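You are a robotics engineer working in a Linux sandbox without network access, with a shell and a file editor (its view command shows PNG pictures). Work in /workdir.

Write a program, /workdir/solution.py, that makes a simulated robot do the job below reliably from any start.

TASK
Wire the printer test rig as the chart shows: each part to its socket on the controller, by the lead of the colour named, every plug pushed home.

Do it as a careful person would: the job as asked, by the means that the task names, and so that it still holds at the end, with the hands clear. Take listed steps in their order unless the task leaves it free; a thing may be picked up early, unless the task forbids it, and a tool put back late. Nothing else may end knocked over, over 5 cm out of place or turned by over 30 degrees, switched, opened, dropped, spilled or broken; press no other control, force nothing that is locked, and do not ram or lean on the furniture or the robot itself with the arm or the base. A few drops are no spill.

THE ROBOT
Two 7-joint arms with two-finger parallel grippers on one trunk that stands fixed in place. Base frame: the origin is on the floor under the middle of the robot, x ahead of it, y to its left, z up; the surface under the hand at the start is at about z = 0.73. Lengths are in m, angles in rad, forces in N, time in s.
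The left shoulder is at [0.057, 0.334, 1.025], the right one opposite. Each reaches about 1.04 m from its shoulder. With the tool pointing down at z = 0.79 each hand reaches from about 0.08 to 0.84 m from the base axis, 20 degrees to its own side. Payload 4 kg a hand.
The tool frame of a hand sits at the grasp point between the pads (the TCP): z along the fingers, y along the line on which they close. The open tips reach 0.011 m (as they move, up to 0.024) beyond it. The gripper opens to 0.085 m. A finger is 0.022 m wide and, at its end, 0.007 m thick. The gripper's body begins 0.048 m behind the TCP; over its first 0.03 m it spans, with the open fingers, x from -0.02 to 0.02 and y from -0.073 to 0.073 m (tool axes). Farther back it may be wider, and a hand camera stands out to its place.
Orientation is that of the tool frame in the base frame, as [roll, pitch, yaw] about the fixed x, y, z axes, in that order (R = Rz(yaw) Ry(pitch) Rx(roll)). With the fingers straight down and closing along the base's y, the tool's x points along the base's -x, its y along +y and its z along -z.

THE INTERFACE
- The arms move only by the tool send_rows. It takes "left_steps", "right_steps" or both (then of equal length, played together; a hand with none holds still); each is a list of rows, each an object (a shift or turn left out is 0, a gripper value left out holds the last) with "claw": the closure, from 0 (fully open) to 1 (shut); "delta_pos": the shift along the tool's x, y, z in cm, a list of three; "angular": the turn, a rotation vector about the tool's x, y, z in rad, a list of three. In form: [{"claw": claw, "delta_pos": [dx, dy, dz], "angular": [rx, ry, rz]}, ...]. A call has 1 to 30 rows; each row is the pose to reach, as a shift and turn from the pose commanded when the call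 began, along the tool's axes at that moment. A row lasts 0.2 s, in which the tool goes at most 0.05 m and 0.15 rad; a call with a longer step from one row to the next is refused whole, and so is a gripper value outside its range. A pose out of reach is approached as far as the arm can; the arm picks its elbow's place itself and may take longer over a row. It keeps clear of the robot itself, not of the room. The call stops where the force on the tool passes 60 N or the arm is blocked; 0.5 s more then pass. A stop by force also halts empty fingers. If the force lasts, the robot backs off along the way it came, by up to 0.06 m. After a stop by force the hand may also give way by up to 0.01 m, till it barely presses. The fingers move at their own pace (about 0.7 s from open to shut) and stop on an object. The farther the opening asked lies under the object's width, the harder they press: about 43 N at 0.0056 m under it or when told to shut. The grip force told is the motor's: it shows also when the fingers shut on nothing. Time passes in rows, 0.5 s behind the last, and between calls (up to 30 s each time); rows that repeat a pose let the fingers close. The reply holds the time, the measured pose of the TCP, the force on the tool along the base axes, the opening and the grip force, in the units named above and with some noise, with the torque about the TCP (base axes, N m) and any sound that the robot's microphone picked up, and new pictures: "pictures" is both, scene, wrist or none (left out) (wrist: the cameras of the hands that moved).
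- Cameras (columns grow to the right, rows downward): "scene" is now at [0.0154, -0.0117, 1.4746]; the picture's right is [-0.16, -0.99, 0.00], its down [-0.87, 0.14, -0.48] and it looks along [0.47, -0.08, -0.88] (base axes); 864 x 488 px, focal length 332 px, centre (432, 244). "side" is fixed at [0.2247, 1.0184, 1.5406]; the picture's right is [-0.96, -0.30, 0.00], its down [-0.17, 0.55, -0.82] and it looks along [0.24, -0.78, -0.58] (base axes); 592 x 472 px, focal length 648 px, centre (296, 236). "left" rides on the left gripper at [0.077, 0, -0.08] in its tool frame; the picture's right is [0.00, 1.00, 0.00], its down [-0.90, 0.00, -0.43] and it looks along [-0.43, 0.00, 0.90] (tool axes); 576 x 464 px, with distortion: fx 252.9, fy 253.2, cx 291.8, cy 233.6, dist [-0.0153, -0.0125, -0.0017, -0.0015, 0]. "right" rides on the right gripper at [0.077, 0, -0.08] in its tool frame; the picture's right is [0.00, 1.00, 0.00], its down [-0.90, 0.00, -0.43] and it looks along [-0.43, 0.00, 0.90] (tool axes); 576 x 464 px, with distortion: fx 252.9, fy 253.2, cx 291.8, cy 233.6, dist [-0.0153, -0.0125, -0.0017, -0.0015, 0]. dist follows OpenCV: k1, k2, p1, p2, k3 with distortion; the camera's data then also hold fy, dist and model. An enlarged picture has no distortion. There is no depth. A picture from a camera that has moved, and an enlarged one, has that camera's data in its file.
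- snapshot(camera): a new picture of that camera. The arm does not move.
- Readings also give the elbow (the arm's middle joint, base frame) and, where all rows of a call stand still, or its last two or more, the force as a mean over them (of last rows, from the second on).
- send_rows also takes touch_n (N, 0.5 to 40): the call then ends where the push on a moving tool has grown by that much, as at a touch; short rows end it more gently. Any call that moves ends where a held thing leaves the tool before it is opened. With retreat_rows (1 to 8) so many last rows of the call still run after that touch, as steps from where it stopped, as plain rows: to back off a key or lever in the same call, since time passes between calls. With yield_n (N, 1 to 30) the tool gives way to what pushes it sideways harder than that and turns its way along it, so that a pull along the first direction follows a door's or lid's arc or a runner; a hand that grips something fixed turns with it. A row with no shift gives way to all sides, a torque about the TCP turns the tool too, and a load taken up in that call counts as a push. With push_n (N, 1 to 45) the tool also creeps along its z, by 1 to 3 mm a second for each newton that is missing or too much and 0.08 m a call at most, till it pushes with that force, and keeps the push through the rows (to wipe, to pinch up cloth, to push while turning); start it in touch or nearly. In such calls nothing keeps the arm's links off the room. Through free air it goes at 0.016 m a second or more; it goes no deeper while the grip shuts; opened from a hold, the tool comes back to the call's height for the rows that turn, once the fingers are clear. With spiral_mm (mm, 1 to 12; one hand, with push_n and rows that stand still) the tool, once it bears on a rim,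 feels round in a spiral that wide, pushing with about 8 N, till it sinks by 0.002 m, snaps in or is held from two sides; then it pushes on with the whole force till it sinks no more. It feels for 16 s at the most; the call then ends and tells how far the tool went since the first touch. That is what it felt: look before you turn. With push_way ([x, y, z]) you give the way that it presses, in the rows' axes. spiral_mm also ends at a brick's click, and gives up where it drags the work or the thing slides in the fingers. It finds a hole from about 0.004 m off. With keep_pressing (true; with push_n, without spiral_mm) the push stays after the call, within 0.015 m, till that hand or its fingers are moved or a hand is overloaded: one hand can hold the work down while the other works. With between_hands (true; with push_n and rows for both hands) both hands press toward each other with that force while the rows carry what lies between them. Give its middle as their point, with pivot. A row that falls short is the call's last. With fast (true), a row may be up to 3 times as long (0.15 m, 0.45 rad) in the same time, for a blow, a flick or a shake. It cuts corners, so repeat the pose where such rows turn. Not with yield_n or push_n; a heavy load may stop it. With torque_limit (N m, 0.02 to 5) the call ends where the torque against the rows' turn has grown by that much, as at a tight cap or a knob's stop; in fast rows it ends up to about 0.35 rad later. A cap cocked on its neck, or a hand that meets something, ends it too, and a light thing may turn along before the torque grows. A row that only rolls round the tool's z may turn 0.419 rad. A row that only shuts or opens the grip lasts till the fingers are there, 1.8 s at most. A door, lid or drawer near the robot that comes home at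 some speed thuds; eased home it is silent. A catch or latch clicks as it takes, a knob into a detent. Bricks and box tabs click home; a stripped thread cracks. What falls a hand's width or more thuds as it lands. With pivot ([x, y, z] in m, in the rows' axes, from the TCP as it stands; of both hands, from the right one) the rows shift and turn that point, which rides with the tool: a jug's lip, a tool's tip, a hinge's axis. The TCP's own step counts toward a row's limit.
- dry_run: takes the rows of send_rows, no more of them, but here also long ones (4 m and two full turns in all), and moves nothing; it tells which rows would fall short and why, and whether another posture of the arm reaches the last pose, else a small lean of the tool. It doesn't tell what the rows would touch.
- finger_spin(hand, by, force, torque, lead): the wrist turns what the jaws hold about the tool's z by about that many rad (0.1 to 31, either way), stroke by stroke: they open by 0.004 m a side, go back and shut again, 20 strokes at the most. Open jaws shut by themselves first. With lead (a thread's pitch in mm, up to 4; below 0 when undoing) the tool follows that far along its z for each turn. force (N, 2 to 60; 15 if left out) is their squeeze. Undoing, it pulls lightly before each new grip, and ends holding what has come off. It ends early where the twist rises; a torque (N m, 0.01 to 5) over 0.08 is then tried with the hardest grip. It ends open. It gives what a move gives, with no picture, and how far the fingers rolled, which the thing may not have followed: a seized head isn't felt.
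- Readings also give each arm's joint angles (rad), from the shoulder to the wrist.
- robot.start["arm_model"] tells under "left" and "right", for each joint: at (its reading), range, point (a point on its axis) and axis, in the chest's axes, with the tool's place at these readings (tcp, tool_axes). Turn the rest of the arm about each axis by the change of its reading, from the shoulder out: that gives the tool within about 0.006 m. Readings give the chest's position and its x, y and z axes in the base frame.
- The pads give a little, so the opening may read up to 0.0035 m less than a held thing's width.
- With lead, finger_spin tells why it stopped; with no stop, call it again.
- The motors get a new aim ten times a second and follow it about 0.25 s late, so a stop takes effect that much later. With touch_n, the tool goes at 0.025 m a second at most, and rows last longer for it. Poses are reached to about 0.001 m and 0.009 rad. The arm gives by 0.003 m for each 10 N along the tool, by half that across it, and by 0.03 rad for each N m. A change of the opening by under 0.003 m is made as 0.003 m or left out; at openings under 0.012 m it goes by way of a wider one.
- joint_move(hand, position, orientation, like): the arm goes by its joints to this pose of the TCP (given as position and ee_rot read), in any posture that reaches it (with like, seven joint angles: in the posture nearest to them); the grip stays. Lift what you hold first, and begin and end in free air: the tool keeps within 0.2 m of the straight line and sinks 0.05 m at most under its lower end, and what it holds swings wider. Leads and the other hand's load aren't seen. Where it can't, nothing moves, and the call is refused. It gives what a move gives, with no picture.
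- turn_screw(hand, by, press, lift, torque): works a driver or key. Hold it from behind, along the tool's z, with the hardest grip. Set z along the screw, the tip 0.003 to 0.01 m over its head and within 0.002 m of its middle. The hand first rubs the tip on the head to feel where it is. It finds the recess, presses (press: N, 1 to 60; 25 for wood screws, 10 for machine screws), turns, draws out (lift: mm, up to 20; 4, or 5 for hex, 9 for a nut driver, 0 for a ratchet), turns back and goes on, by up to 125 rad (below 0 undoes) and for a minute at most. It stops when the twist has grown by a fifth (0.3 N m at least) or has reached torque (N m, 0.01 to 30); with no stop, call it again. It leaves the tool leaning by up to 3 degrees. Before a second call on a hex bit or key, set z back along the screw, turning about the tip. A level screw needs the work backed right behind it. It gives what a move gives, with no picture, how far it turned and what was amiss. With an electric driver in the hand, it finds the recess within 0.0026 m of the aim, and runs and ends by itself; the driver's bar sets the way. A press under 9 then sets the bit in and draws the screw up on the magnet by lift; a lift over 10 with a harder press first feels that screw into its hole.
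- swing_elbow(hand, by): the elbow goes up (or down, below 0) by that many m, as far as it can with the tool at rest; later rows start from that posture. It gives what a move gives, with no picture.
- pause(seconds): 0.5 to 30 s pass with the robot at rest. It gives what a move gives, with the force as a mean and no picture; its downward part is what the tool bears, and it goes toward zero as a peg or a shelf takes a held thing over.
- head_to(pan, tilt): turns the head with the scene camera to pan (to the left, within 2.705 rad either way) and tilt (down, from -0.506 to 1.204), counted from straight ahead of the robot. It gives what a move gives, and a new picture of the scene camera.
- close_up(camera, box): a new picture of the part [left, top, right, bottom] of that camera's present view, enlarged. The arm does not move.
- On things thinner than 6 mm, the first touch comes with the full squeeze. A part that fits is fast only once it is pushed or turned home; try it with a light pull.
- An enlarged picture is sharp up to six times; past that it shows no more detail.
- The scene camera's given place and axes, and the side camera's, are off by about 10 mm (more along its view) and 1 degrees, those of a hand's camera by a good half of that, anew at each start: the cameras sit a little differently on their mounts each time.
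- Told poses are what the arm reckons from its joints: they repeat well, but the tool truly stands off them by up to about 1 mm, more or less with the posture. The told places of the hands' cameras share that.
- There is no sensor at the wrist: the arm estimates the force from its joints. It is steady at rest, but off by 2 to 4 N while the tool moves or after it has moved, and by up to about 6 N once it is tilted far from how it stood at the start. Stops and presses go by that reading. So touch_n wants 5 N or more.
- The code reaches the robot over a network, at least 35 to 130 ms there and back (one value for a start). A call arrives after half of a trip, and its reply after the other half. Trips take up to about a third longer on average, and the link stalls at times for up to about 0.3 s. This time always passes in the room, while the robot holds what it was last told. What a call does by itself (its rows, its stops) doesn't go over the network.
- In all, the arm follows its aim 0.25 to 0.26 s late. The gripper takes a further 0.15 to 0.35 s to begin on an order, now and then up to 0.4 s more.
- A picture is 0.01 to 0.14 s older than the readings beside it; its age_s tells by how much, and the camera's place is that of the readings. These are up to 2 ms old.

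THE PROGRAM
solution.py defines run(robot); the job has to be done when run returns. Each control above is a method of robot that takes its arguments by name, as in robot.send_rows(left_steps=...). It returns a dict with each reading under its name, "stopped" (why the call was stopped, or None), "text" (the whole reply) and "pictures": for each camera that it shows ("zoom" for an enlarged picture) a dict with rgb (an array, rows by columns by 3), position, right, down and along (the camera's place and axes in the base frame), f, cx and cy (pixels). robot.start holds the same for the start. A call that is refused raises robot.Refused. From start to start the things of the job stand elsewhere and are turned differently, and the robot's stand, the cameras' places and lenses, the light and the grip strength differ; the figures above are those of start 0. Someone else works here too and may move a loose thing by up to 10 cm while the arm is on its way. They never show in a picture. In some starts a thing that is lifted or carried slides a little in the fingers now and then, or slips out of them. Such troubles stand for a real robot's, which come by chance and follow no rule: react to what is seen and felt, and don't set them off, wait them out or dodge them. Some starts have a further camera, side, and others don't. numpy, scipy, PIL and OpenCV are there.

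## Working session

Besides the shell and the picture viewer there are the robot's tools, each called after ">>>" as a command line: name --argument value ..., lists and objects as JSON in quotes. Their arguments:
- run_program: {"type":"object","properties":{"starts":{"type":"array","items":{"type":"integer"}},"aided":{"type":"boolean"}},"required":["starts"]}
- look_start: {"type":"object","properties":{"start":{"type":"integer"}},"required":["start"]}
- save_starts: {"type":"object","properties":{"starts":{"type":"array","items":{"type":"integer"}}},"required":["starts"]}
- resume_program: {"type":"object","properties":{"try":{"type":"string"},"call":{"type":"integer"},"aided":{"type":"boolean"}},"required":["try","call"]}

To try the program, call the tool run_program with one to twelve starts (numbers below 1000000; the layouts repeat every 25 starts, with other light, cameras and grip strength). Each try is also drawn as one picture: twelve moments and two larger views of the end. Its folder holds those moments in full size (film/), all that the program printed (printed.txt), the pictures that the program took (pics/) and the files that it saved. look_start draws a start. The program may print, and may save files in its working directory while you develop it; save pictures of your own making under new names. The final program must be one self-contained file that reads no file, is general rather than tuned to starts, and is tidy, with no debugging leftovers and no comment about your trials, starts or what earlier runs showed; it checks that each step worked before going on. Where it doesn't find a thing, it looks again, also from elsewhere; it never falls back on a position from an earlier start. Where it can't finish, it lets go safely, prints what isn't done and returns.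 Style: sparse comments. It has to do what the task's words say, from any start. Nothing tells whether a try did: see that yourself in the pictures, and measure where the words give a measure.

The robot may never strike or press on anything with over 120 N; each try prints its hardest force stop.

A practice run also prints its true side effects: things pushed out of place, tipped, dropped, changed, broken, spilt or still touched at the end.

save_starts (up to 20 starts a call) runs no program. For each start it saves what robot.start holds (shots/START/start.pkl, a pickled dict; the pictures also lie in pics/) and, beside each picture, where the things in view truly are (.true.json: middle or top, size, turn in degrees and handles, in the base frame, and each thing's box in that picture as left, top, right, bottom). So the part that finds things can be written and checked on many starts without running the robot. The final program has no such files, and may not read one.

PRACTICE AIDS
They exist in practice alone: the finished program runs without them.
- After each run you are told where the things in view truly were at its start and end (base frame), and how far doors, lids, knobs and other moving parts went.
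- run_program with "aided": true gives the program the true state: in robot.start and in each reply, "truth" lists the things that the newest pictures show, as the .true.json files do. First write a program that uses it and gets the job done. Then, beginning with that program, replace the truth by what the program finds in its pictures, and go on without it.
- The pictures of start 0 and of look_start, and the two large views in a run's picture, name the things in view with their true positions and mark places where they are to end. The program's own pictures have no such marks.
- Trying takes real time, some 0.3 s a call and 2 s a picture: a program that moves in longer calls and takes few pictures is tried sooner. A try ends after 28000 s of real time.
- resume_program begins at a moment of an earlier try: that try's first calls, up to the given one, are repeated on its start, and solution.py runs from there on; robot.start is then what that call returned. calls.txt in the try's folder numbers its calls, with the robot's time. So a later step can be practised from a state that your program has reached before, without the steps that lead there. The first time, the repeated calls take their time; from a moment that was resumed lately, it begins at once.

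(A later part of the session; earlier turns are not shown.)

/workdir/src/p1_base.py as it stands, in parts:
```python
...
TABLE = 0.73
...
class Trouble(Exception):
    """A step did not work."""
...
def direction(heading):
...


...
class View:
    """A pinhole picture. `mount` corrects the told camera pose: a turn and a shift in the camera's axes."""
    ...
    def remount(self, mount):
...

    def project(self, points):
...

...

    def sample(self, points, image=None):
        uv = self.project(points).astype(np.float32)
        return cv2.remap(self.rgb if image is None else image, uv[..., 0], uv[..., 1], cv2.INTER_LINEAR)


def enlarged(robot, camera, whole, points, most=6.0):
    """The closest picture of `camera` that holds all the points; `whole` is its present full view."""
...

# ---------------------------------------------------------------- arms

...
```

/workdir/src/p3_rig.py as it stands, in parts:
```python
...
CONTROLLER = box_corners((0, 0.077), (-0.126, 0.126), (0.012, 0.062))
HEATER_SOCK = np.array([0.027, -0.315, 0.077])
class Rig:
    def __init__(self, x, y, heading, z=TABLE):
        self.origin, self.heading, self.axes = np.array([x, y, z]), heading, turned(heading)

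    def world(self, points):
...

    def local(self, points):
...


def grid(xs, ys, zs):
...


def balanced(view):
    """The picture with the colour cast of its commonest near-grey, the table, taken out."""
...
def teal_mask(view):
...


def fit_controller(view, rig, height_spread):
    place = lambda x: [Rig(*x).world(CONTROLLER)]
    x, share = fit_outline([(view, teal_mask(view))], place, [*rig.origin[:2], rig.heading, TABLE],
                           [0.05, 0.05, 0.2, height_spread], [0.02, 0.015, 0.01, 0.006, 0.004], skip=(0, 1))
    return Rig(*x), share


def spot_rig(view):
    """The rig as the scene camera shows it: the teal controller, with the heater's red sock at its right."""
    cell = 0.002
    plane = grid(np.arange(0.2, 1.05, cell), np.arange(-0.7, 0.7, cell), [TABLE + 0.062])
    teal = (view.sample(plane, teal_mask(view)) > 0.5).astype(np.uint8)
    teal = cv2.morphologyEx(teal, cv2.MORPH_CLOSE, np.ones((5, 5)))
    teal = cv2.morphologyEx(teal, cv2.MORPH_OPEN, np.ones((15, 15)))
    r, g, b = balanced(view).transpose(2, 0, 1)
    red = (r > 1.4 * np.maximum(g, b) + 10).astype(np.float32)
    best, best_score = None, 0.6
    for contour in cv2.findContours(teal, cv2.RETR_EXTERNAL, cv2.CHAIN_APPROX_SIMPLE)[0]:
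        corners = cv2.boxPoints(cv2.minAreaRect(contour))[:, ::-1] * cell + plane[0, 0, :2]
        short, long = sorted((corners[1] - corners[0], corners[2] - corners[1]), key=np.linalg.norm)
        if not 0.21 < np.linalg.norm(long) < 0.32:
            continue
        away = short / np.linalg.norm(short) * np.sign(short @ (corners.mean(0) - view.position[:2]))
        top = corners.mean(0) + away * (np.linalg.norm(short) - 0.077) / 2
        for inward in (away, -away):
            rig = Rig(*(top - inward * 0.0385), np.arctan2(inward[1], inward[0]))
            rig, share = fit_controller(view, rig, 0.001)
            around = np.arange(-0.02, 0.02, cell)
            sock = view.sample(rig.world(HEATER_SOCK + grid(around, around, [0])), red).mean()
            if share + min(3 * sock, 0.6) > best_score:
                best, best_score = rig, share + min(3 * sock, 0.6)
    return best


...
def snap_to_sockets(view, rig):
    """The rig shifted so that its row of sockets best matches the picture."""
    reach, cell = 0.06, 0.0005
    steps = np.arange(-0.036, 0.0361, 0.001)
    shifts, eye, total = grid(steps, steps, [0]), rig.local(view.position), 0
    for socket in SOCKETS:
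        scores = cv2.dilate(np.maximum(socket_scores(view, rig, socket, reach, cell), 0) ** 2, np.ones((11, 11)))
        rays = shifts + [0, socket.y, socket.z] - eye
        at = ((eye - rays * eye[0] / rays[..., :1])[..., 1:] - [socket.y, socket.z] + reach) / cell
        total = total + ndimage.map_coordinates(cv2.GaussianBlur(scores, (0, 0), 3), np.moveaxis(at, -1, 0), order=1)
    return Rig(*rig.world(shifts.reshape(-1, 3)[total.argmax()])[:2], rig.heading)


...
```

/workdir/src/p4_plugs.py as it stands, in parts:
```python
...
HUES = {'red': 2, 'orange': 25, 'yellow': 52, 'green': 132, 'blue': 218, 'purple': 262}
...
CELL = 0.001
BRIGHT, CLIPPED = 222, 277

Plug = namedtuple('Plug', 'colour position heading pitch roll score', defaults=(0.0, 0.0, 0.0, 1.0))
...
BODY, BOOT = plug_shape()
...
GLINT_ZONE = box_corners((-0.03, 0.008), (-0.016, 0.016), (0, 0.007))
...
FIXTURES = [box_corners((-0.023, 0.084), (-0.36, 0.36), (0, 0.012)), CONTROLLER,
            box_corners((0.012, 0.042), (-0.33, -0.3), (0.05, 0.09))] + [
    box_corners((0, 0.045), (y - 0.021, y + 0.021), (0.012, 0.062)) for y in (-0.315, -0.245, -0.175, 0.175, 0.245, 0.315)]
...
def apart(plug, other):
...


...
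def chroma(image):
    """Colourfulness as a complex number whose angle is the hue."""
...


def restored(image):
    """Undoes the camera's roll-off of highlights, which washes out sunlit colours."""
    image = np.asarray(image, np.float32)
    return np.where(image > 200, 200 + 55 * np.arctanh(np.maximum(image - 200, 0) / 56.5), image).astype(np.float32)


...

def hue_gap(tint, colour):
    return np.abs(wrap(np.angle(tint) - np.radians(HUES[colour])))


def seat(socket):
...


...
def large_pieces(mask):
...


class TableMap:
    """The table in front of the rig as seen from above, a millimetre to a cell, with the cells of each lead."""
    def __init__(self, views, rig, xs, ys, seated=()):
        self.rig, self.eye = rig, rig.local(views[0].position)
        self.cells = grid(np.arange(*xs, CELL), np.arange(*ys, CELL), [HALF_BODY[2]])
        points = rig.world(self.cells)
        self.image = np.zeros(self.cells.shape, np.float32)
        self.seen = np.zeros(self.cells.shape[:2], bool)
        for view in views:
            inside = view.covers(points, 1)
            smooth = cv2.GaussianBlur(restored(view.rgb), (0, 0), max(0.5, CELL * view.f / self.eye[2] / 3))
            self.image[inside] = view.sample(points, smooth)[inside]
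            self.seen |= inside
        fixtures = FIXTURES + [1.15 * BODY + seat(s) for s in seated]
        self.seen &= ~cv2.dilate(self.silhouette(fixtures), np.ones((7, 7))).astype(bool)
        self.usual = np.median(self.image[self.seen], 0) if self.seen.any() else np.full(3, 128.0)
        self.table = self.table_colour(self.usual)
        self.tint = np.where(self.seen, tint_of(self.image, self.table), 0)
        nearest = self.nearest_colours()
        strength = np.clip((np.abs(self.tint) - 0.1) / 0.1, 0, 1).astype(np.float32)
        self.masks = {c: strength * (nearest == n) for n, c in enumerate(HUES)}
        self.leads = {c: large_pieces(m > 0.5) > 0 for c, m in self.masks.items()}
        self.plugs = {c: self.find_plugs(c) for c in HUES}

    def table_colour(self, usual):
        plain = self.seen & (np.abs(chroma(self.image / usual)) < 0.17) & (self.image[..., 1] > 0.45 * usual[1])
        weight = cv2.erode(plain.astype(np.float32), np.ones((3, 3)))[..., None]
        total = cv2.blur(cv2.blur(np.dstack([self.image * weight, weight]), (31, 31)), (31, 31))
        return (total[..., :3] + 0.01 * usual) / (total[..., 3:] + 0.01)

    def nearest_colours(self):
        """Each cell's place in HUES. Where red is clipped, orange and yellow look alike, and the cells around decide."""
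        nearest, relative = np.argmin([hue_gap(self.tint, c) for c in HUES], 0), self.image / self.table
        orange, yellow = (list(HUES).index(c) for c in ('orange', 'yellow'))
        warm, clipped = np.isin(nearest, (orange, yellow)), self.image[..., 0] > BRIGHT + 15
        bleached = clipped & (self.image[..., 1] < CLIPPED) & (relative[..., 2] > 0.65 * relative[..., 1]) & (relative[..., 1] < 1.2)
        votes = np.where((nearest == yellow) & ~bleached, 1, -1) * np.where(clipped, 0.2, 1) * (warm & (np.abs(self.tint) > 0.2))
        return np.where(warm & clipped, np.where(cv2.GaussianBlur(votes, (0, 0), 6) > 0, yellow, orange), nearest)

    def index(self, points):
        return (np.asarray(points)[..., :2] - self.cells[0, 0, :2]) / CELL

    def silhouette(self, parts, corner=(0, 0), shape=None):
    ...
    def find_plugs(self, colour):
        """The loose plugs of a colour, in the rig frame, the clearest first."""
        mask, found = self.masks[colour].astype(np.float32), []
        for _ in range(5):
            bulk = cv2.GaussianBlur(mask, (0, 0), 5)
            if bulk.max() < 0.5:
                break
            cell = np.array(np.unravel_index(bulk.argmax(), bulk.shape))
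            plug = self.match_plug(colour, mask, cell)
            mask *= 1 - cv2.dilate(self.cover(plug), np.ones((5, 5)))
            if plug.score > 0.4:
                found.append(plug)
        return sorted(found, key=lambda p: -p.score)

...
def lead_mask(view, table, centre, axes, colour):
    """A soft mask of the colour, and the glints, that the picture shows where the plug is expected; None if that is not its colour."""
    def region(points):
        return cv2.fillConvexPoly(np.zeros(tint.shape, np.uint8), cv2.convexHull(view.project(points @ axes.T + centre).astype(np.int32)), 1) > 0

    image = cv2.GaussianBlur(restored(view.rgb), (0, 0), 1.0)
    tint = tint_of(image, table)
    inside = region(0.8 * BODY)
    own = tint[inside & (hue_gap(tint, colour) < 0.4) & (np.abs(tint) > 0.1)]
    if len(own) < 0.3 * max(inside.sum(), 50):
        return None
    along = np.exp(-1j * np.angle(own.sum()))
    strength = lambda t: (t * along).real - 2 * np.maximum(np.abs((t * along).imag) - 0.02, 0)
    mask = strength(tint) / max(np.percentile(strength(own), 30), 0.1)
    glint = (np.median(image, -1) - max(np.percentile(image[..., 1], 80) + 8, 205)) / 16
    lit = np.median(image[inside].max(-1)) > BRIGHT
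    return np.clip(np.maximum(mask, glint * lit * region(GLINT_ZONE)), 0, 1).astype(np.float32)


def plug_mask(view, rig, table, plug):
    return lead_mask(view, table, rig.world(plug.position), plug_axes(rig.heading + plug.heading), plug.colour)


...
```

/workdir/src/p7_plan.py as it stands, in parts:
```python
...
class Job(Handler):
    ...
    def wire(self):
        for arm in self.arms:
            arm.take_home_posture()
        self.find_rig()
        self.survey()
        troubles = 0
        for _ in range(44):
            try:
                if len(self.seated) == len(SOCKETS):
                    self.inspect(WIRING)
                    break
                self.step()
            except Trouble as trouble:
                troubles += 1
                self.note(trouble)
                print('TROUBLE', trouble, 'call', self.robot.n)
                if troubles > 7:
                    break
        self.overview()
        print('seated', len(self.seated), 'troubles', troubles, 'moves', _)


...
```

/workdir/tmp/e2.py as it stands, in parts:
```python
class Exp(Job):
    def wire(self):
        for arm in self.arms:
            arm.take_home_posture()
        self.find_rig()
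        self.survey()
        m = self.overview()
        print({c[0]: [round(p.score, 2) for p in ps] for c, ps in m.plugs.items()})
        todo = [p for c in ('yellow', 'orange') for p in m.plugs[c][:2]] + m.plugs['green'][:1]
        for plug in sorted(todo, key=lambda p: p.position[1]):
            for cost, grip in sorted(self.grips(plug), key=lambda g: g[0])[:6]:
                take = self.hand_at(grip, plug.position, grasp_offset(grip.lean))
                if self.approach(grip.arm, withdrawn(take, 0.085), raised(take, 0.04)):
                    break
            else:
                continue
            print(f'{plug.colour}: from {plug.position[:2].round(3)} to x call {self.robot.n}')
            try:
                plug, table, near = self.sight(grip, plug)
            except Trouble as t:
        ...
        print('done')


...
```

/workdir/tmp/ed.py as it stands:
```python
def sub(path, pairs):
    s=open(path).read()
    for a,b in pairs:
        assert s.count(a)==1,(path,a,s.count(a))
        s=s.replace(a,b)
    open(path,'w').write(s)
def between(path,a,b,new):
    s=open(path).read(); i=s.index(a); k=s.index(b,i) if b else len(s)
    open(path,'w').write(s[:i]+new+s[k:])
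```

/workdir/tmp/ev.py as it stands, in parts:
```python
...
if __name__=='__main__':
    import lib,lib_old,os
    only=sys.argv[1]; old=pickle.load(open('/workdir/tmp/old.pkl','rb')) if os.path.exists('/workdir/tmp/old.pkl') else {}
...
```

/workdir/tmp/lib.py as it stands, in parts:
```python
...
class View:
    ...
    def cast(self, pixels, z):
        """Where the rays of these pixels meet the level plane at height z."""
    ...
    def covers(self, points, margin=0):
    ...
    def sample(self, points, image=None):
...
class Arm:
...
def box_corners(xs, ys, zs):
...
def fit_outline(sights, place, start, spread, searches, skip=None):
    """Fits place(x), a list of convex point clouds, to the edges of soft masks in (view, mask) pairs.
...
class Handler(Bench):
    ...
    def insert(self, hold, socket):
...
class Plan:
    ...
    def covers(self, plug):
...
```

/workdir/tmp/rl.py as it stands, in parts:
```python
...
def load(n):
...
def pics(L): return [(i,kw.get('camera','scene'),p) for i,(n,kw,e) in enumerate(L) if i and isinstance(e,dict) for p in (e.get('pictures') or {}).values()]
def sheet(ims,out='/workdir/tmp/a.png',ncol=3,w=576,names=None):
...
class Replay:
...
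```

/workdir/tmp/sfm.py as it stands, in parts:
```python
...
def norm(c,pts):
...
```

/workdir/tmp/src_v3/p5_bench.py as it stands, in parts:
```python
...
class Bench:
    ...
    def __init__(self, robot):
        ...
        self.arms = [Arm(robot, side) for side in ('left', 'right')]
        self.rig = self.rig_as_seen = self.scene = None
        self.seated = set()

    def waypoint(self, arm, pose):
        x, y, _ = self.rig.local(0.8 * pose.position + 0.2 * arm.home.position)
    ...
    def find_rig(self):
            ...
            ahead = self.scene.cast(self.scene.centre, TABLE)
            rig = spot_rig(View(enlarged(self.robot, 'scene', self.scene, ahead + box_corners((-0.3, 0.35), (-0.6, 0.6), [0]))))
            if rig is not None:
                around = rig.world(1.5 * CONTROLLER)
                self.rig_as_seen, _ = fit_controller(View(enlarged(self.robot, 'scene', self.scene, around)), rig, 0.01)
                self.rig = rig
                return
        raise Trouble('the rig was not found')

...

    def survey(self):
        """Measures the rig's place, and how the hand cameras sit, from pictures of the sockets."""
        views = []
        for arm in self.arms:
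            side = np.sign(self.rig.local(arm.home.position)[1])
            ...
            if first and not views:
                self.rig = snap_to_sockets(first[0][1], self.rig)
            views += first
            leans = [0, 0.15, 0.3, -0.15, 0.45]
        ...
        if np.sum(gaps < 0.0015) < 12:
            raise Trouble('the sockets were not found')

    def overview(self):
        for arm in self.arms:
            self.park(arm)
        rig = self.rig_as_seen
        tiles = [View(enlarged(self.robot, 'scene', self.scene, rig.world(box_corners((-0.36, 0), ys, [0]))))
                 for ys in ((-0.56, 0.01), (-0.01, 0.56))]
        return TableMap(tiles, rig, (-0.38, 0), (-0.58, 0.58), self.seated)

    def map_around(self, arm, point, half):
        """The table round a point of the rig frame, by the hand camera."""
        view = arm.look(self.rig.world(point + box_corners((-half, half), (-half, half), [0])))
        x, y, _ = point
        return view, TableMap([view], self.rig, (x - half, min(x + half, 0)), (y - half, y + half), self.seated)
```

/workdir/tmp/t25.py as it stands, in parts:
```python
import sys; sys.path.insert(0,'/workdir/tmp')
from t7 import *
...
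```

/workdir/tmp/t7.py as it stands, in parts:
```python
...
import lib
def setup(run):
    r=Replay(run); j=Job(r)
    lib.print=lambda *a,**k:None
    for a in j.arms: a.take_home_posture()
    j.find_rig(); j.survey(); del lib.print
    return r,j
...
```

```bash
cd /workdir && cat > tmp/x.py <<'E'
import sys; sys.path.insert(0,'/workdir/tmp')
from ed import *
p='/workdir/src/p4_plugs.py'
between(p,"def restored(","def hue_gap(",'''def developed(view, blur):
    """The picture without the roll-off that washes out sunlit colours, and each channel's share of its white."""
    raw = cv2.GaussianBlur(view.rgb.astype(np.float32), (0, 0), blur)
    return np.where(raw > 200, 200 + 55 * np.arctanh(np.maximum(raw - 200, 0) / 56.5), raw), raw / raw.max()


def tint_of(relative, level):
    """Chroma from channels relative to the table's. Sunlight clips red and then green, which must not pass for a hue."""
    relative, clipped = relative.copy(), np.clip((level - 0.87) / 0.05, 0, 1)
    for n in (1, 0):
        relative[..., n] += clipped[..., n] * np.maximum(relative[..., n + 1] - relative[..., n], 0)
    return chroma(relative)


def glints(level):
    """A soft mask of what is nearly white, and brighter than the table is anywhere."""
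    return np.clip((np.median(level, -1) - max(np.percentile(level[..., 1], 80) + 0.03, 0.81)) / 0.06, 0, 1)


''')
between(p,"        self.image = np.zeros(self.cells.shape","    def table_colour(",'''        self.image, self.level = np.zeros((2, *self.cells.shape), np.float32)
        self.seen = np.zeros(self.cells.shape[:2], bool)
        for view in views:
            inside = view.covers(points, 1)
            for layer, source in zip((self.image, self.level), developed(view, max(0.5, CELL * view.f / self.eye[2] / 3))):
                layer[inside] = view.sample(points, source)[inside]
            self.seen |= inside
        fixtures = FIXTURES + [1.15 * BODY + seat(s) for s in seated]
        self.seen &= ~cv2.dilate(self.silhouette(fixtures), np.ones((7, 7))).astype(bool)
        self.usual = np.median(self.image[self.seen], 0) if self.seen.any() else np.full(3, 128.0)
        self.table = self.table_colour(self.usual)
        self.masks = self.colour_masks()
        self.leads = {c: large_pieces(m > 0.5) > 0 for c, m in self.masks.items()}
        self.plugs = {c: self.find_plugs(c) for c in HUES}

''')
between(p,"    def nearest_colours(","    def index(",'''    def colour_masks(self):
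        """A soft mask for each colour. In sunlight orange can look yellow, and yellow white: there the cells around decide."""
        relative = self.image / self.table
        tint = np.where(self.seen, tint_of(relative, self.level), 0)
        nearest, strength = np.argmin([hue_gap(tint, c) for c in HUES], 0), np.clip((np.abs(tint) - 0.1) / 0.1, 0, 1)
        orange, yellow = (list(HUES).index(c) for c in ('orange', 'yellow'))
        warm, clipped = np.isin(nearest, (orange, yellow)), self.level[..., 0] > 0.92
        bleached = clipped & (self.level[..., 1] < 0.97) & (relative[..., 2] > 0.65 * relative[..., 1]) & (relative[..., 1] < 1.2)
        votes = np.where((nearest == yellow) & ~bleached, 1, -1) * np.where(clipped, 0.2, 1) * warm * (strength == 1)
        votes = cv2.GaussianBlur(votes, (0, 0), 6)
        nearest = np.where(warm & clipped, np.where(votes > 0, yellow, orange), nearest)
        white = (glints(self.level) > 0.5) & (relative[..., 1] > 1.12) & (votes > 0.002) & (warm | (strength < 0.5)) & self.seen
        return {c: np.where(white, n == yellow, strength * (nearest == n)).astype(np.float32) for n, c in enumerate(HUES)}

''')
sub(p,[("BRIGHT, CLIPPED = 222, 277\n",""),("self.masks[colour].astype(np.float32), []","self.masks[colour].copy(), []")])
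between(p,"    image = cv2.GaussianBlur(restored(view.rgb), (0, 0), 1.0)","def plug_mask(",'''    image, level = developed(view, 1.0)
    tint, inside = tint_of(image / table, level), region(0.8 * BODY)
    glint = glints(level) * region(GLINT_ZONE) * (np.median(level[inside].max(-1), initial=0) > 0.85 if inside.any() else 0)
    own = (hue_gap(tint, colour) < 0.4) & (np.abs(tint) > 0.1)
    if np.sum((own | (glint > 0.5) * (colour == 'yellow'))[inside]) < 0.3 * max(inside.sum(), 50):
        return None
    own = tint[own & (inside | region(BOOT) | region(BODY))]
    along = np.exp(-1j * np.angle(own.sum()))
    strength = lambda t: (t * along).real - 2 * np.maximum(np.abs((t * along).imag) - 0.02, 0)
    return np.clip(np.maximum(strength(tint) / max(np.percentile(strength(own), 30), 0.1), glint), 0, 1).astype(np.float32)


''')
E
python tmp/x.py; grep -n "restored\|CLIPPED\|BRIGHT" src/*.py; grep -n "def lead_mask" -A 22 src/p4_plugs.py
```

```text
245:def lead_mask(view, table, centre, axes, colour):
246-    """A soft mask of the colour, and the glints, that the picture shows where the plug is expected; None if that is not its colour."""
247-    def region(points):
248-        return cv2.fillConvexPoly(np.zeros(tint.shape, np.uint8), cv2.convexHull(view.project(points @ axes.T + centre).astype(np.int32)), 1) > 0
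249-
250-    image, level = developed(view, 1.0)
251-    tint, inside = tint_of(image / table, level), region(0.8 * BODY)
252-    glint = glints(level) * region(GLINT_ZONE) * (np.median(level[inside].max(-1), initial=0) > 0.85 if inside.any() else 0)
253-    own = (hue_gap(tint, colour) < 0.4) & (np.abs(tint) > 0.1)
254-    if np.sum((own | (glint > 0.5) * (colour == 'yellow'))[inside]) < 0.3 * max(inside.sum(), 50):
255-        return None
256-    own = tint[own & (inside | region(BOOT) | region(BODY))]
257-    along = np.exp(-1j * np.angle(own.sum()))
258-    strength = lambda t: (t * along).real - 2 * np.maximum(np.abs((t * along).imag) - 0.02, 0)
259-    return np.clip(np.maximum(strength(tint) / max(np.percentile(strength(own), 30), 0.1), glint), 0, 1).astype(np.float32)
260-
261-
262-def plug_mask(view, rig, table, plug):
263-    return lead_mask(view, table, rig.world(plug.position), plug_axes(rig.heading + plug.heading), plug.colour)
264-
265-
266-def refine(view, rig, mask, plug, spread):
267-    """Fits a plug's place and attitude, as far as `spread` frees them; its score becomes the share of its outline found."""
```

```bash
cd /workdir && cat > tmp/x.py <<'E'
import sys; sys.path.insert(0,'/workdir/tmp')
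from ed import *
p='/workdir/src/p4_plugs.py'
between(p,"def lead_mask(","def plug_mask(",'''def lead_mask(view, table, centre, axes, colour):
    """A soft mask of the colour and glints that the picture shows where the plug is expected; None if that is not its colour."""
    image, level = developed(view, 1.0)
    inside, around = (view.region(points @ axes.T + centre) for points in (0.8 * BODY, GLINT_ZONE))
    tint = tint_of(image / table, level)
    glint = glints(level) * around * (2 * np.sum(level[inside].max(-1) > 0.85) > inside.sum())
    own = (hue_gap(tint, colour) < 0.4) & (np.abs(tint) > 0.1)
    least = 0.3 * max(inside.sum(), 50)
    if np.sum(own[inside]) >= least:
        own = tint[own & inside]
    elif colour == 'yellow' and np.sum(glint[inside]) >= least and np.sum(own[around]) > 20:
        own = tint[own & around]
    else:
        return None
    along = np.exp(-1j * np.angle(own.sum()))
    strength = lambda t: (t * along).real - 2 * np.maximum(np.abs((t * along).imag) - 0.02, 0)
    return np.clip(np.maximum(strength(tint) / max(np.percentile(strength(own), 30), 0.1), glint), 0, 1).astype(np.float32)


''')
sub('/workdir/src/p1_base.py',[("    def sample(self","""    def region(self, points):
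        hull = cv2.convexHull(np.clip(self.project(points), -1e4, 1e4).astype(np.int32))
        return cv2.fillConvexPoly(np.zeros(self.rgb.shape[:2], np.uint8), hull, 1) > 0

    def sample(self""")])
p='/workdir/src/p3_rig.py'
sub(p,[("""def fit_controller(view, rig, height_spread):
    place = lambda x: [Rig(*x).world(CONTROLLER)]
    x, share = fit_outline([(view, teal_mask(view))], place, [*rig.origin[:2], rig.heading, TABLE],
                           [0.05, 0.05, 0.2, height_spread], [0.02, 0.015, 0.01, 0.006, 0.004], skip=(0, 1))
""","""def fit_controller(view, rig, height_spread=0.0, reach=0.02):
    place = lambda x: [Rig(*x).world(CONTROLLER)]
    x, share = fit_outline([(view, teal_mask(view))], place, [*rig.origin[:2], rig.heading, TABLE],
                           [2.5 * reach, 2.5 * reach, 0.25, height_spread], np.geomspace(reach, 0.004, 9), skip=(0, 1))
"""),("fit_controller(view, rig, 0.001)","fit_controller(view, rig)")])
p='/workdir/src/p5_bench.py'
sub(p,[("self.rig = self.rig_as_seen = self.scene = None","self.rig = self.scene = None\n        self.scene_mount = np.zeros(6)"),
("""                around = rig.world(1.5 * CONTROLLER)
                self.rig_as_seen, _ = fit_controller(View(enlarged(self.robot, 'scene', self.scene, around)), rig, 0.01)
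""","""                around = rig.world(1.5 * CONTROLLER)
                self.rig_as_seen, _ = fit_controller(View(enlarged(self.robot, 'scene', self.scene, around)), rig, 0.01)
"""),
("        views = []\n","        views, wide = [], []\n"),
("self.rig = snap_to_sockets(first[0][1], self.rig)\n            views += first","self.rig = snap_to_sockets(first[0][1], fit_controller(first[0][1], self.rig, reach=0.08)[0])\n            views += first\n            wide += [view for _, view in first]"),
("            raise Trouble('the sockets were not found')\n","""            raise Trouble('the sockets were not found')
        return wide

    def align_scene(self, wide):
        \"\"\"Corrects the scene camera's pose by the controller, and then by the plugs that wide hand views show as well.\"\"\"
        points, pixels = self.rig.world(CONTROLLER[1::2]), self.scene.project(self.rig_as_seen.world(CONTROLLER[1::2]))
        self.scene_mount = fit_mount(self.scene, points, pixels)
        shown, seen = self.overview().plugs, [TableMap([view], self.rig, (-0.3, 0), (-0.45, 0.45)).plugs for view in wide]
        for colour, plugs in itertools.product(HUES, seen):
            for plug, other in itertools.product(plugs[colour], shown[colour]):
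                if apart(plug, other) < 0.03 and min(plug.score, other.score) > 0.7:
                    points = np.vstack([points, self.rig.world(plug.position)])
                    pixels = np.vstack([pixels, self.scene.project(self.rig.world(other.position))])
        self.scene_mount = fit_mount(self.scene, points, pixels)
        print('scene', len(points), self.scene_mount.round(3), np.abs(self.scene.project(points) - pixels).max().round(1))  # DBG
"""),
("""        rig = self.rig_as_seen
        tiles = [View(enlarged(self.robot, 'scene', self.scene, rig.world(box_corners((-0.36, 0), ys, [0]))))
                 for ys in ((-0.56, 0.01), (-0.01, 0.56))]
        return TableMap(tiles, rig,""","""        tiles = [View(enlarged(self.robot, 'scene', self.scene, self.rig.world(box_corners((-0.36, 0), ys, [0]))), self.scene_mount)
                 for ys in ((-0.56, 0.01), (-0.01, 0.56))]
        return TableMap(tiles, self.rig,""")])
sub('/workdir/src/p1_base.py',[("# ---------------------------------------------------------------- arms",'''def fit_mount(view, points, pixels):
    """Remounts a view so that it shows the points at these pixels, and returns that mount."""
    misfit = lambda mount: np.r_[(view.remount(mount).project(points) - pixels).ravel() / 0.7, mount / np.repeat([0.025, 0.012], 3)]
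    mount = least_squares(misfit, np.zeros(6), loss='soft_l1', x_scale=0.01).x
    view.remount(mount)
    return mount


# ---------------------------------------------------------------- arms''')])
sub('/workdir/src/p7_plan.py',[("        self.survey()\n","        self.align_scene(self.survey())\n")])
E
python tmp/x.py; bash tmp/build.sh; sed -i 's/j.find_rig(); j.survey(); del lib.print/j.find_rig(); j.wide=j.survey(); del lib.print/' tmp/t7.py; echo "
def restored(image):
    image = np.asarray(image, np.float32)
    return np.where(image > 200, 200 + 55 * np.arctanh(np.maximum(image - 200, 0) / 56.5), image).astype(np.float32)" > /dev/null
cat > tmp/t26.py <<'E'
import sys,json,glob; sys.path.insert(0,'/workdir/tmp')
from t7 import *
for run in sys.argv[1:]:
    try: r,j=setup(run)
    except Trouble as e: print(run,e); continue
    s=run.split('_')[1]
    T=[]
    for f in glob.glob(f'shots/{s}/pics/*.true.json'): T+=[t for t in json.load(open(f))['things'] if t['name'].endswith('lead plug')]
    S=[p for i,c,p in pics(r.L) if c=='scene'][3:5]
    def err(m):
        e=[]
        for t in T:
            ps=m.plugs[t['name'].split()[0]]; q=j.rig.local(t['centre'])
            e.append(min([np.linalg.norm((p.position+0.001*direction(p.heading)-q)[:2]) for p in ps]+[0.099]))
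        return f'{np.median(e)*1000:4.1f}/{np.max(e)*1000:4.1f}'
    a=err(TableMap([View(p) for p in S],j.rig_as_seen,(-0.38,0),(-0.58,0.58)))
    maps=[]
    def ov():
        maps.append(TableMap([View(p,j.scene_mount) for p in S],j.rig,(-0.38,0),(-0.58,0.58))); return maps[-1]
    j.overview=ov; print(run,end=' '); j.align_scene(j.wide); ov()
    print('    ',a,err(maps[0]),err(maps[1]),{c[0]:[round(p.score*100) for p in ps] for c,ps in maps[1].plugs.items() if c in('yellow','orange') or len(ps)!=2})
E
time python tmp/t26.py 20_{32,54,55,29,28,33,58,136,31} 19_{1,3,4,10} 18_{2,6} 17_{8,9} 14_5
```

```text
20_32 scene 14 [ 0.003  0.001  0.016  0.004 -0.002  0.027] 0.4
      2.4/ 5.2  4.3/ 6.1  1.8/ 3.0 {'o': [67, 62], 'y': [89, 89]}
20_54 scene 19 [-0.003  0.005  0.009  0.    -0.005 -0.013] 0.7
      1.8/ 4.5  2.2/ 5.5  1.6/ 2.9 {'o': [96, 94], 'y': [91, 90]}
20_55 scene 19 [ 0.005  0.006 -0.003  0.006  0.001  0.007] 0.6
      2.7/ 4.5  2.0/ 4.5  1.5/ 4.5 {'o': [96, 96], 'y': [89, 89]}
20_29 scene 19 [-0.02  -0.     0.012 -0.002 -0.002 -0.009] 0.6
      3.4/ 5.3  2.5/ 4.3  1.0/ 2.1 {'o': [98, 96], 'y': [94, 92]}
20_28 scene 16 [-0.004  0.005 -0.011  0.003 -0.017  0.002] 0.6
      2.9/ 6.3  4.2/ 6.5  1.4/ 3.5 {'o': [97, 96], 'y': [92, 92]}
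20_33 scene 19 [-0.014  0.011  0.011  0.    -0.001  0.   ] 0.7
      4.4/ 6.1  3.2/ 4.9  2.1/ 5.9 {'o': [98, 97], 'y': [91, 90]}
20_58 the left arm stopped: out of reach
20_136 scene 18 [ 0.001  0.001 -0.007  0.003 -0.012  0.028] 0.5
      1.6/ 2.5  2.2/ 3.4  1.2/ 1.5 {'o': [94, 93], 'y': [93, 93]}
20_31 scene 16 [-0.001  0.014  0.008  0.004 -0.003  0.006] 0.4
      2.7/ 4.0  3.2/ 4.6  2.6/ 4.6 {'o': [94, 93], 'y': [97, 96]}
19_1 scene 16 [-0.011 -0.005 -0.012  0.001 -0.018 -0.015] 4.0
      1.7/ 4.8  2.8/ 5.6  2.3/ 4.1 {'o': [88, 85], 'y': [95, 67]}
19_3 scene 18 [-0.03  -0.004 -0.014 -0.012 -0.005  0.014] 3.3
     15.9/24.1 12.8/22.1  2.4/ 4.3 {'o': [97, 97], 'y': [87, 86]}
19_4 scene 18 [ 0.     0.005 -0.009  0.01  -0.    -0.004] 1.3
      1.5/ 2.4  1.5/ 2.6  1.4/ 2.7 {'o': [74, 72], 'y': [87, 87]}
19_10 scene 19 [-0.013 -0.002  0.008  0.007  0.    -0.009] 0.4
      4.1/ 5.0  2.8/ 3.6  1.5/ 2.2 {'o': [95, 91], 'y': [94, 93]}
18_2 scene 18 [-0.016  0.013  0.001  0.    -0.005  0.003] 0.4
      5.8/ 9.3  4.1/ 6.2  2.0/ 4.0 {'o': [93, 89], 'y': [96, 93]}
18_6 scene 16 [-0.008  0.011 -0.002 -0.002 -0.002 -0.001] 0.6
      1.9/ 4.2  1.6/ 3.2  1.6/ 3.5 {'o': [95, 95], 'y': [96, 96]}
17_8 scene 18 [-0.007 -0.003 -0.016 -0.003  0.001 -0.018] 0.4
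      2.6/ 4.5  2.0/ 5.4  2.0/ 3.1 {'o': [98, 98], 'y': [92, 91]}
17_9 scene 17 [-0.005  0.004  0.008  0.003 -0.009  0.012] 0.4
      2.6/ 3.7  3.7/ 4.9  2.2/ 2.8 {'o': [97, 96], 'y': [97, 95]}
14_5 scene 19 [ 0.001  0.013  0.005 -0.007 -0.01   0.003] 0.6
      2.4/ 2.9  2.5/ 3.5  1.5/ 1.9 {'o': [98, 98], 'y': [94, 94]}
real	1m36.830s
user	1m35.868s
sys	0m1.712s
```

```bash
cd /workdir && cat > tmp/x.py <<'E'
import sys; sys.path.insert(0,'/workdir/tmp')
from ed import *
p='/workdir/src/p5_bench.py'
between(p,"            rig = spot_rig(","        raise Trouble('the rig was not found')","""            self.rig = spot_rig(View(enlarged(self.robot, 'scene', self.scene, ahead + box_corners((-0.3, 0.35), (-0.6, 0.6), [0]))))
            if self.rig is not None:
                return
""")
between(p,"    def align_scene(","    def overview(",'''    def align_scene(self, spotted, wide):
        """Corrects the scene camera's pose by where it spotted the rig, then by the plugs that wide hand views show as well."""
        points, pixels = list(self.rig.world(CONTROLLER[1::2])), list(self.scene.project(spotted.world(CONTROLLER[1::2])))
        self.scene_mount = fit_mount(self.scene, points, pixels)
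        shown = self.overview().plugs
        for view in wide:
            for plug in itertools.chain(*TableMap([view], self.rig, (-0.3, 0), (-0.45, 0.45)).plugs.values()):
                other = min(shown[plug.colour], key=lambda p: apart(p, plug), default=None)
                if other and apart(plug, other) < 0.04 and min(plug.score, other.score) > 0.65:
                    points.append(self.rig.world(plug.position))
                    pixels.append(self.scene.project(self.rig.world(other.position)))
        self.scene_mount = fit_mount(self.scene, points, pixels)
        print('scene', len(points), self.scene_mount.round(3), np.abs(self.scene.project(points) - pixels).max().round(1))  # DBG

''')
sub(p,[("        views, wide = [], []\n","        spotted, views, wide = self.rig, [], []\n"),("        return wide\n","        self.align_scene(spotted, wide)\n")])
sub('/workdir/src/p7_plan.py',[("        self.align_scene(self.survey())\n","        self.survey()\n")])
sub('/workdir/src/p3_rig.py',[("def fit_controller(view, rig, height_spread=0.0, reach=0.02):","def fit_controller(view, rig, reach):"),
("[*rig.origin[:2], rig.heading, TABLE],\n                           [2.5 * reach, 2.5 * reach, 0.25, height_spread], np","[*rig.origin[:2], rig.heading],\n                           [2.5 * reach, 2.5 * reach, 0.25], np"),
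("fit_controller(view, rig)\n","fit_controller(view, rig, 0.02)\n"),
("def __init__(self, x, y, heading, z=TABLE):","def __init__(self, x, y, heading):"),("np.array([x, y, z]), heading","np.array([x, y, TABLE]), heading")])
sub(p,[("self.rig, reach=0.08)","self.rig, 0.08)")])
sub('/workdir/tmp/t7.py',[("def setup(run):\n    r=Replay(run); j=Job(r)\n","""_move=Arm.move
def _m(s,*a,**k):
    x=_move(s,*a,**k); return None if x=='out of reach' else x
def setup(run,align=True):
    r=Replay(run); j=Job(r); Arm.move=_m; old=int(run.split('_')[0])<=20
    if not align: j.align_scene=lambda *a:setattr(j,'args',a)
"""),("j.find_rig(); j.wide=j.survey(); del lib.print","j.find_rig(); r.n+=old; j.survey(); del lib.print; Arm.move=_move")])
sub('/workdir/tmp/t26.py',[("setup(run)","setup(run,False)"),("[3:5]","[3:5] if int(run.split('_')[0])<=20 else [p for i,c,p in pics(r.L) if c=='scene'][2:4]"),("    a=err(TableMap([View(p) for p in S],j.rig_as_seen,(-0.38,0),(-0.58,0.58)))\n","    a=''\n"),("j.align_scene(j.wide)","Job.align_scene(j,*j.args)")])
E
python tmp/x.py; bash tmp/build.sh; python tmp/t26.py 20_{32,55,29,58,136} 19_{1,3,4} 18_2 | paste - - | cut -c1-170
```

```text
20_32 scene 14 [ 0.001 -0.003  0.011  0.006 -0.004  0.024] 2.4	       9.9/18.7  2.9/ 5.0 {'o': [67, 62], 'y': [87, 86]}
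20_55 scene 19 [ 0.005  0.005 -0.002  0.007  0.002  0.005] 0.6	       1.7/ 2.4  1.6/ 3.2 {'o': [97, 96], 'y': [91, 90]}
20_29 scene 20 [-0.02  -0.001  0.012 -0.001 -0.002 -0.009] 1.1	       4.0/ 5.5  1.0/ 2.1 {'o': [98, 96], 'y': [94, 91]}
20_58 scene 17 [-0.025 -0.009 -0.027 -0.002 -0.006  0.027] 5.3	      17.6/32.0  1.8/ 3.4 {'o': [98, 97], 'y': [89, 89]}
20_136 scene 19 [-0.001 -0.    -0.007  0.004 -0.013  0.026] 1.5	       8.9/11.3  1.2/ 2.3 {'o': [95, 92], 'y': [92, 92]}
19_1 scene 18 [-0.013 -0.    -0.009 -0.004 -0.02  -0.018] 3.5	       4.0/ 5.5  2.3/ 4.0 {'o': [90, 86], 'y': [96, 67]}
19_3 scene 18 [-0.027 -0.005 -0.015 -0.011 -0.002  0.014] 3.6	      12.5/22.4  2.1/ 4.5 {'o': [97, 96], 'y': [88, 86]}
19_4 scene 18 [-0.002  0.008 -0.009  0.007 -0.002 -0.005] 0.6	       1.7/ 2.6  1.7/ 2.4 {'o': [74, 72], 'y': [87, 87]}
18_2 scene 18 [-0.016  0.015  0.001 -0.001 -0.005  0.001] 0.7	       5.2/ 9.8  2.0/ 4.0 {'o': [92, 88], 'y': [96, 93]}
```

```bash
cd /workdir && cat > tmp/t27.py <<'E'
import sys,json,glob; sys.path.insert(0,'/workdir/tmp')
from t7 import *
ims=[]
for run in sys.argv[1:]:
    v=View(pics(load(run))[1][2]); rig=spot_rig(v); m=np.dstack([teal_mask(v)*255]*3).astype(np.uint8)
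    u=v.project(rig.world(CONTROLLER)); cv2.polylines(m,[cv2.convexHull(np.round(u).astype(np.int32))],True,(255,0,0),1)
    c=tuple(map(float,u.mean(0)+[35*np.cos(rig.heading),0])); ims+=[cv2.getRectSubPix(x,(300,110),c) for x in (v.rgb,m)]
sheet(ims,ncol=4,w=480)
E
python tmp/t27.py 20_58 19_3 19_1 20_32 20_136 20_82
```

```text
(no output)
```

View /workdir/tmp/a.png

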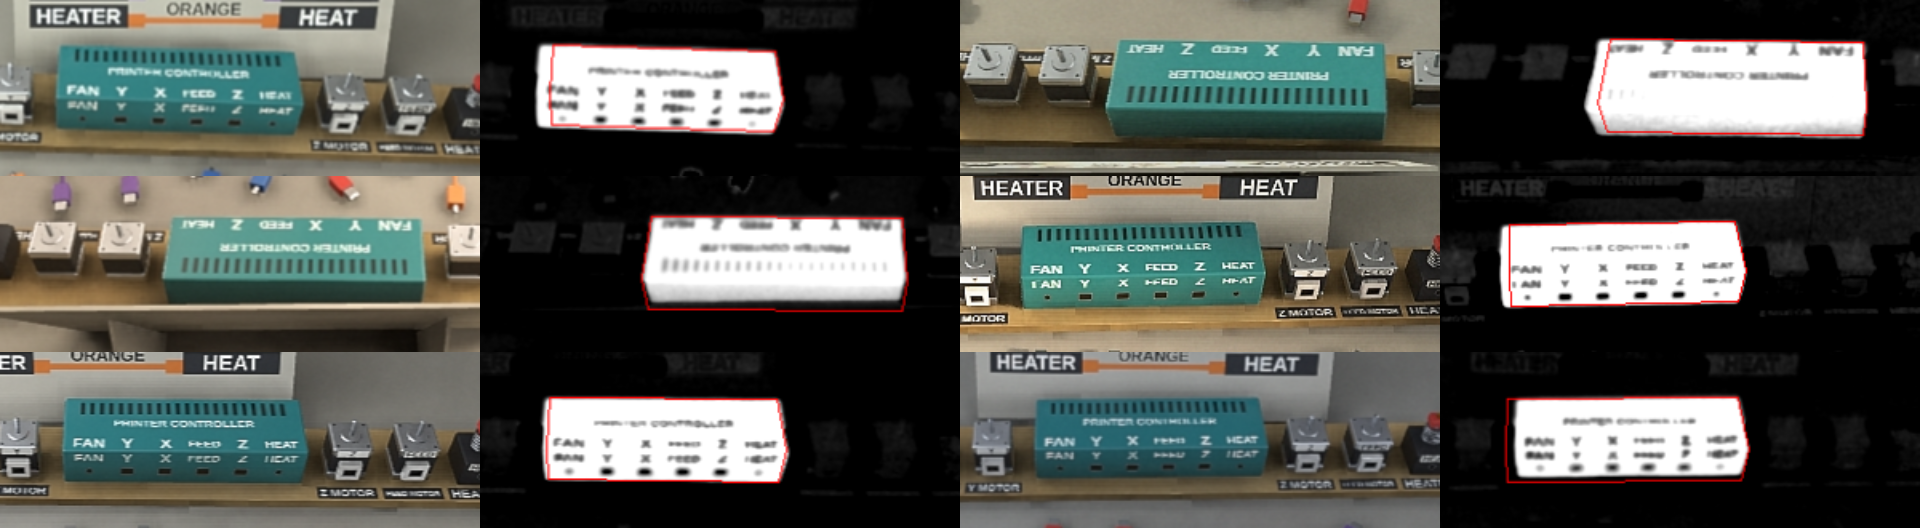

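```bash
cd /workdir && cat > tmp/x.py <<'E'
import sys; sys.path.insert(0,'/workdir/tmp')
from ed import *
p='/workdir/src/p3_rig.py'
between(p,"def fit_controller(","def spot_rig(",'''def fit_controller(view, rig, spread, searches):
    place = lambda x: [Rig(*x).world(CONTROLLER)]
    x, share = fit_outline([(view, teal_mask(view))], place, [*rig.origin[:2], rig.heading, TABLE], spread, searches, skip=(0, 1))
    return Rig(*x), share


''')
sub(p,[("fit_controller(view, rig, 0.02)\n","fit_controller(view, rig, [0.1, 0.1, 0.2, 0.1], [0.03, 0.03, 0.02, 0.02, 0.01, 0.006, 0.004])\n"),
("def __init__(self, x, y, heading):","def __init__(self, x, y, heading, z=TABLE):"),("np.array([x, y, TABLE]), heading","np.array([x, y, z]), heading"),
('''    """The rig shifted so that its row of sockets best matches the picture."""
''','''    """The rig moved onto the controller in a hand camera's picture, then so that its row of sockets matches best."""
    rig, _ = fit_controller(view, rig, [0.2, 0.2, 0.3, 0], np.geomspace(0.08, 0.004, 10))
''')])
p='/workdir/src/p5_bench.py'
between(p,"            self.rig = spot_rig(","        raise Trouble('the rig was not found')","""            spotted = spot_rig(View(enlarged(self.robot, 'scene', self.scene, ahead + box_corners((-0.3, 0.35), (-0.6, 0.6), [0]))))
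            if spotted is not None:
                self.rig = Rig(*self.scene.cast(self.scene.project(spotted.origin), TABLE)[:2], spotted.heading)
                return spotted
""")
sub(p,[("        spotted, views, wide = self.rig, [], []\n","        views, wide = [], []\n"),("def survey(self):","def survey(self, spotted):"),
("snap_to_sockets(first[0][1], fit_controller(first[0][1], self.rig, 0.08)[0])","snap_to_sockets(first[0][1], self.rig)")])
sub('/workdir/src/p7_plan.py',[("        self.find_rig()\n        self.survey()\n","        self.survey(self.find_rig())\n")])
sub('/workdir/tmp/e2.py',[("        self.find_rig()\n        self.survey()\n","        self.survey(self.find_rig())\n")])
sub('/workdir/tmp/t7.py',[("j.find_rig(); r.n+=old; j.survey();","s=j.find_rig(); r.n+=old; j.survey(s);")])
E
python tmp/x.py; bash tmp/build.sh; python tmp/t26.py 20_{32,55,29,58,136} 19_{1,3,4} 18_2 | paste - - | cut -c1-170
cat > tmp/t28.py <<'E'
import sys,json,glob; sys.path.insert(0,'/workdir/tmp')
from t7 import *
for d in sorted(glob.glob('runs/0[12]*'))+sorted(glob.glob('runs/007*')):
    run=f'{int(d[5:8])}_{d.split("start")[1]}'
    try: v=View([p for i,c,p in pics(load(run)) if c=='scene'][1])
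    except Exception as e: continue
    rig=spot_rig(v); around=np.arange(-0.02,0.02,0.002); r,g,b=balanced(v).transpose(2,0,1); red=(r>1.4*np.maximum(g,b)+10).astype(np.float32)
    if rig is None: print(run,None,end='; '); continue
    sock=v.sample(rig.world(HEATER_SOCK+grid(around,around,[0])),red).mean()
    print(run,f'{rig.heading:.1f} {rig.origin[2]:.2f} {sock:.2f}',end='; ')
E
python tmp/t28.py
```

```text
20_32 scene 14 [ 0.002  0.003  0.016  0.002 -0.004  0.03 ] 0.5	       1.7/ 3.2  1.4/ 3.3 {'o': [66, 62], 'y': [88, 87]}
20_55 scene 19 [ 0.005  0.006 -0.002  0.006  0.002  0.006] 0.5	       1.9/ 3.7  1.4/ 3.8 {'o': [96, 96], 'y': [90, 89]}
20_29 scene 20 [-0.022 -0.     0.013 -0.002 -0.004 -0.008] 0.7	       2.7/ 4.0  1.2/ 3.0 {'o': [97, 95], 'y': [96, 94]}
20_58 scene 17 [-0.026 -0.007 -0.023 -0.003 -0.006  0.031] 1.0	       3.3/ 3.9  1.1/ 2.9 {'o': [98, 97], 'y': [90, 90]}
20_136 scene 19 [-0.005  0.001 -0.005  0.003 -0.017  0.029] 0.4	       2.4/ 3.4  1.2/ 1.5 {'o': [94, 94], 'y': [94, 93]}
19_1 scene 18 [-0.013 -0.002 -0.009 -0.002 -0.02  -0.021] 3.0	       3.2/ 6.2  2.2/ 4.9 {'o': [90, 85], 'y': [95, 67]}
19_3 scene 18 [-0.031 -0.015 -0.015 -0.001 -0.006  0.021] 1.0	       5.2/ 8.2  2.3/ 4.7 {'o': [96, 95], 'y': [88, 86]}
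19_4 scene 18 [-0.002  0.009 -0.008  0.006 -0.002 -0.004] 0.8	       1.7/ 3.6  1.5/ 2.4 {'o': [74, 71], 'y': [87, 87]}
18_2 scene 18 [-0.015  0.013  0.001  0.    -0.004  0.004] 0.4	       4.0/ 5.2  2.0/ 3.8 {'o': [93, 89], 'y': [94, 92]}
12_0 -0.0 0.73 0.32; 13_0 -0.0 0.73 0.32; 14_5 0.0 0.73 0.32; 14_9 -3.1 0.74 0.26; 15_1 -3.2 0.72 0.24; 15_8 -0.0 0.72 0.32; 15_9 -3.1 0.74 0.25; 16_1 -3.2 0.72 0.24; 16_10 -3.1 0.73 0.23; 16_8 -0.0 0.72 0.32; 16_9 -3.1 0.74 0.25; 17_1 3.1 0.72 0.25; 17_8 -0.0 0.72 0.32; 17_9 -3.1 0.74 0.25; 18_1 -3.2 0.72 0.24; 18_10 -3.1 0.73 0.23; 18_2 -3.1 0.74 0.27; 18_6 0.0 0.74 0.30; 19_1 -3.2 0.72 0.24; 19_10 -3.1 0.73 0.23; 19_3 3.1 0.76 0.26; 19_4 -0.0 0.73 0.30; 20_136 -0.0 0.75 0.32; 20_28 -3.2 0.73 0.26; 20_29 0.0 0.74 0.31; 20_31 0.0 0.74 0.31; 20_32 0.0 0.76 0.32; 20_33 0.0 0.74 0.31; 20_54 0.0 0.73 0.34; 20_55 0.0 0.74 0.34; 20_58 -0.0 0.77 0.32; 20_82 0.0 0.70 0.29; 7_0 0.0 0.73 0.31; 7_1 -3.2 0.72 0.25; 7_10 -3.1 0.73 0.25; 7_11 -0.0 0.72 0.31; 7_2 -3.1 0.74 0.28; 7_3 3.1 0.76 0.28; 7_4 -0.0 0.73 0.30; 7_5 0.0 0.73 0.33; 7_6 0.0 0.74 0.32; 7_7 0.0 0.73 0.32; 7_8 -0.0 0.72 0.32; 7_9 -3.1 0.74 0.26; 
```

```bash
cd /workdir && sed -i 's/^import lib$/import lib\nfrom lib_old import restored/' tmp/t7.py && python tmp/mk.py 20_{32,54,55,29,28,33,58,136,31} | tr '\n' ';' && python tmp/ev.py oyg 20_{32,54,55,29,28,33,58,136,31} 19_1 19_3 19_4 18_1 | cut -c1-700; python tmp/t24.py | head -2
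```

```text
20_32 5 0;20_54 5 0;20_55 4 0;20_29 5 0;20_28 5 0;20_33 5 0;20_58 5 0;20_136 5 0;20_31 5 0;20_32 y47 79/83(z26 p0.7 r1.6)>92(z13 p0.1 r-0.0)/92 | y53 77/79>89(z13 p0.1 r-0.0)/92 | o59 78/76>79/90 | o66 73/71>80/90
20_54 y47 74/82(z26 p0.6 r1.6)>84/93 | y53 79/83(z28 p0.7 r1.6)>83/93 | o60 85(z14 p-0.0 r-0.1)/94(z8 p0.1 r-0.0)>74/90
20_55 y55 0/0>91(z17 p-0.0 r0.0)/93(z7 p0.0 r0.0)
20_29 
20_28 
20_33 
20_58 g72 0/0>0/0
20_136 
20_31 
19_1 o228 87/90>59/82 | y450 81(z14 p0.2 r-0.0)/89>66/91 | o487 80/86>83(z11 p-0.1 r1.8)/83 | o507 79(z14 p0.0 r1.8)/90>73/76 | o527 88/93>70/82(z12 p-0.2 r1.7) | o606 87(z16 p-0.1 r0.0)/95(z8 p0.1 r0.0)>81/95(z8 p0.1 r-0.0)
19_3 y335 71(z14 p0.6 r1.6)/80(z9 p0.2 r-0.0)>90(z7 p0.0 r-0.0)/90 | y399 76(z11 p-0.1 r1.4)/71>87/90 | o557 89(z13 p-0.0 r0.0)/93(z7 p-0.0 r0.0)>89(z12 p-0.0 r0.0)/92(z7 p-0.0 r0.0) | Gy391 0.2/0.54>0.4/0.83 | Gy428 -0.6/0.58>-0.2/0.84 | Go547 -0.3/0.61>-0.1/0.6 | Go668 0.2/0.69>0.3/0.71 | Gy676 -0.1/0.48>0.4/0.83
19_4 y139 67/79(z25 p0.7 r1.6)>92(z12 p0.1 r-0.0)/91 | y272 73/79(z9 p0.2 r0.0)>92(z13 p0.1 r0.0)/90 | o340 68/85>77/87 | o380 67/83(z24 p0.6 r1.6)>72/89 | o401 72/73>77/90 | o435 73(z19 p-0.1 r0.0)/74(z8 p-0.1 r0.0)>58/79
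18_1 o227 83/81>65/72 | y412 82(z10 p-0.2 r0.1)/83(z10 p-0.2 r0.1)>91(z9 p0.1 r-0.1)/93 | y470 84(z17 p-0.0 r0.1)/94(z11 p-0.0 r0.0)>85(z17 p-0.0 r0.0)/88 | o507 84/90>69/72 | o527 84/93>82(z11 p-0.1 r1.8)/78(z11 p-0.1 r1.8) | o645 77(z18 p0.2 r-0.1)/86(z10 p0.3 r0.0)>77(z18 p0.2 r-0.1)/86(z10 p0.3 r0.0) | o666 74(z14 p0.5 r1.6)/72(z14 p0.6 r1.6)>75(z14 p0.5 r1.6)/60(z9 p0.0 r1.6) | o687 75(z19 p-0.3 r1.5)/86>64/86 | Gy499 0.5/0.69>0.5/0.73
[Plug(colour='yellow', position=array([-0.108, -0.296,  0.007]), heading=np.float64(0.5235987755982947), pitch=0.0, roll=0.0, score=0.8965667288812235), Plug(colour='yellow', position=array([-0.07 , -0.362,  0.007]), heading=np.float64(0.5235987755982947), pitch=0.0, roll=0.0, score=0.8794436892947635)] [167.50728 149.73042 122.47301] [162.64268 152.67346 120.84179]
[199 200 152]
```

```bash
cd /workdir && python tmp/ev2.py 19_1:f228,c527,f450,c507 18_1:c507,c527,c227,c666
```

```text
19_1 f228 [250. 227. 188.] [255 236 151]
19_1 c527 [230. 208. 178.] [254 218 124]
19_1 f450 [161. 149. 129.] [255 237 110]
19_1 c507 [232. 211. 181.] [254 216 133]
18_1 c507 [229. 208. 179.] [255 206 121]
18_1 c527 [236. 211. 180.] [253 210 114]
18_1 c227 [239. 216. 183.] [255 214 121]
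18_1 c666 [153. 139. 120.] [249 143  65]
```

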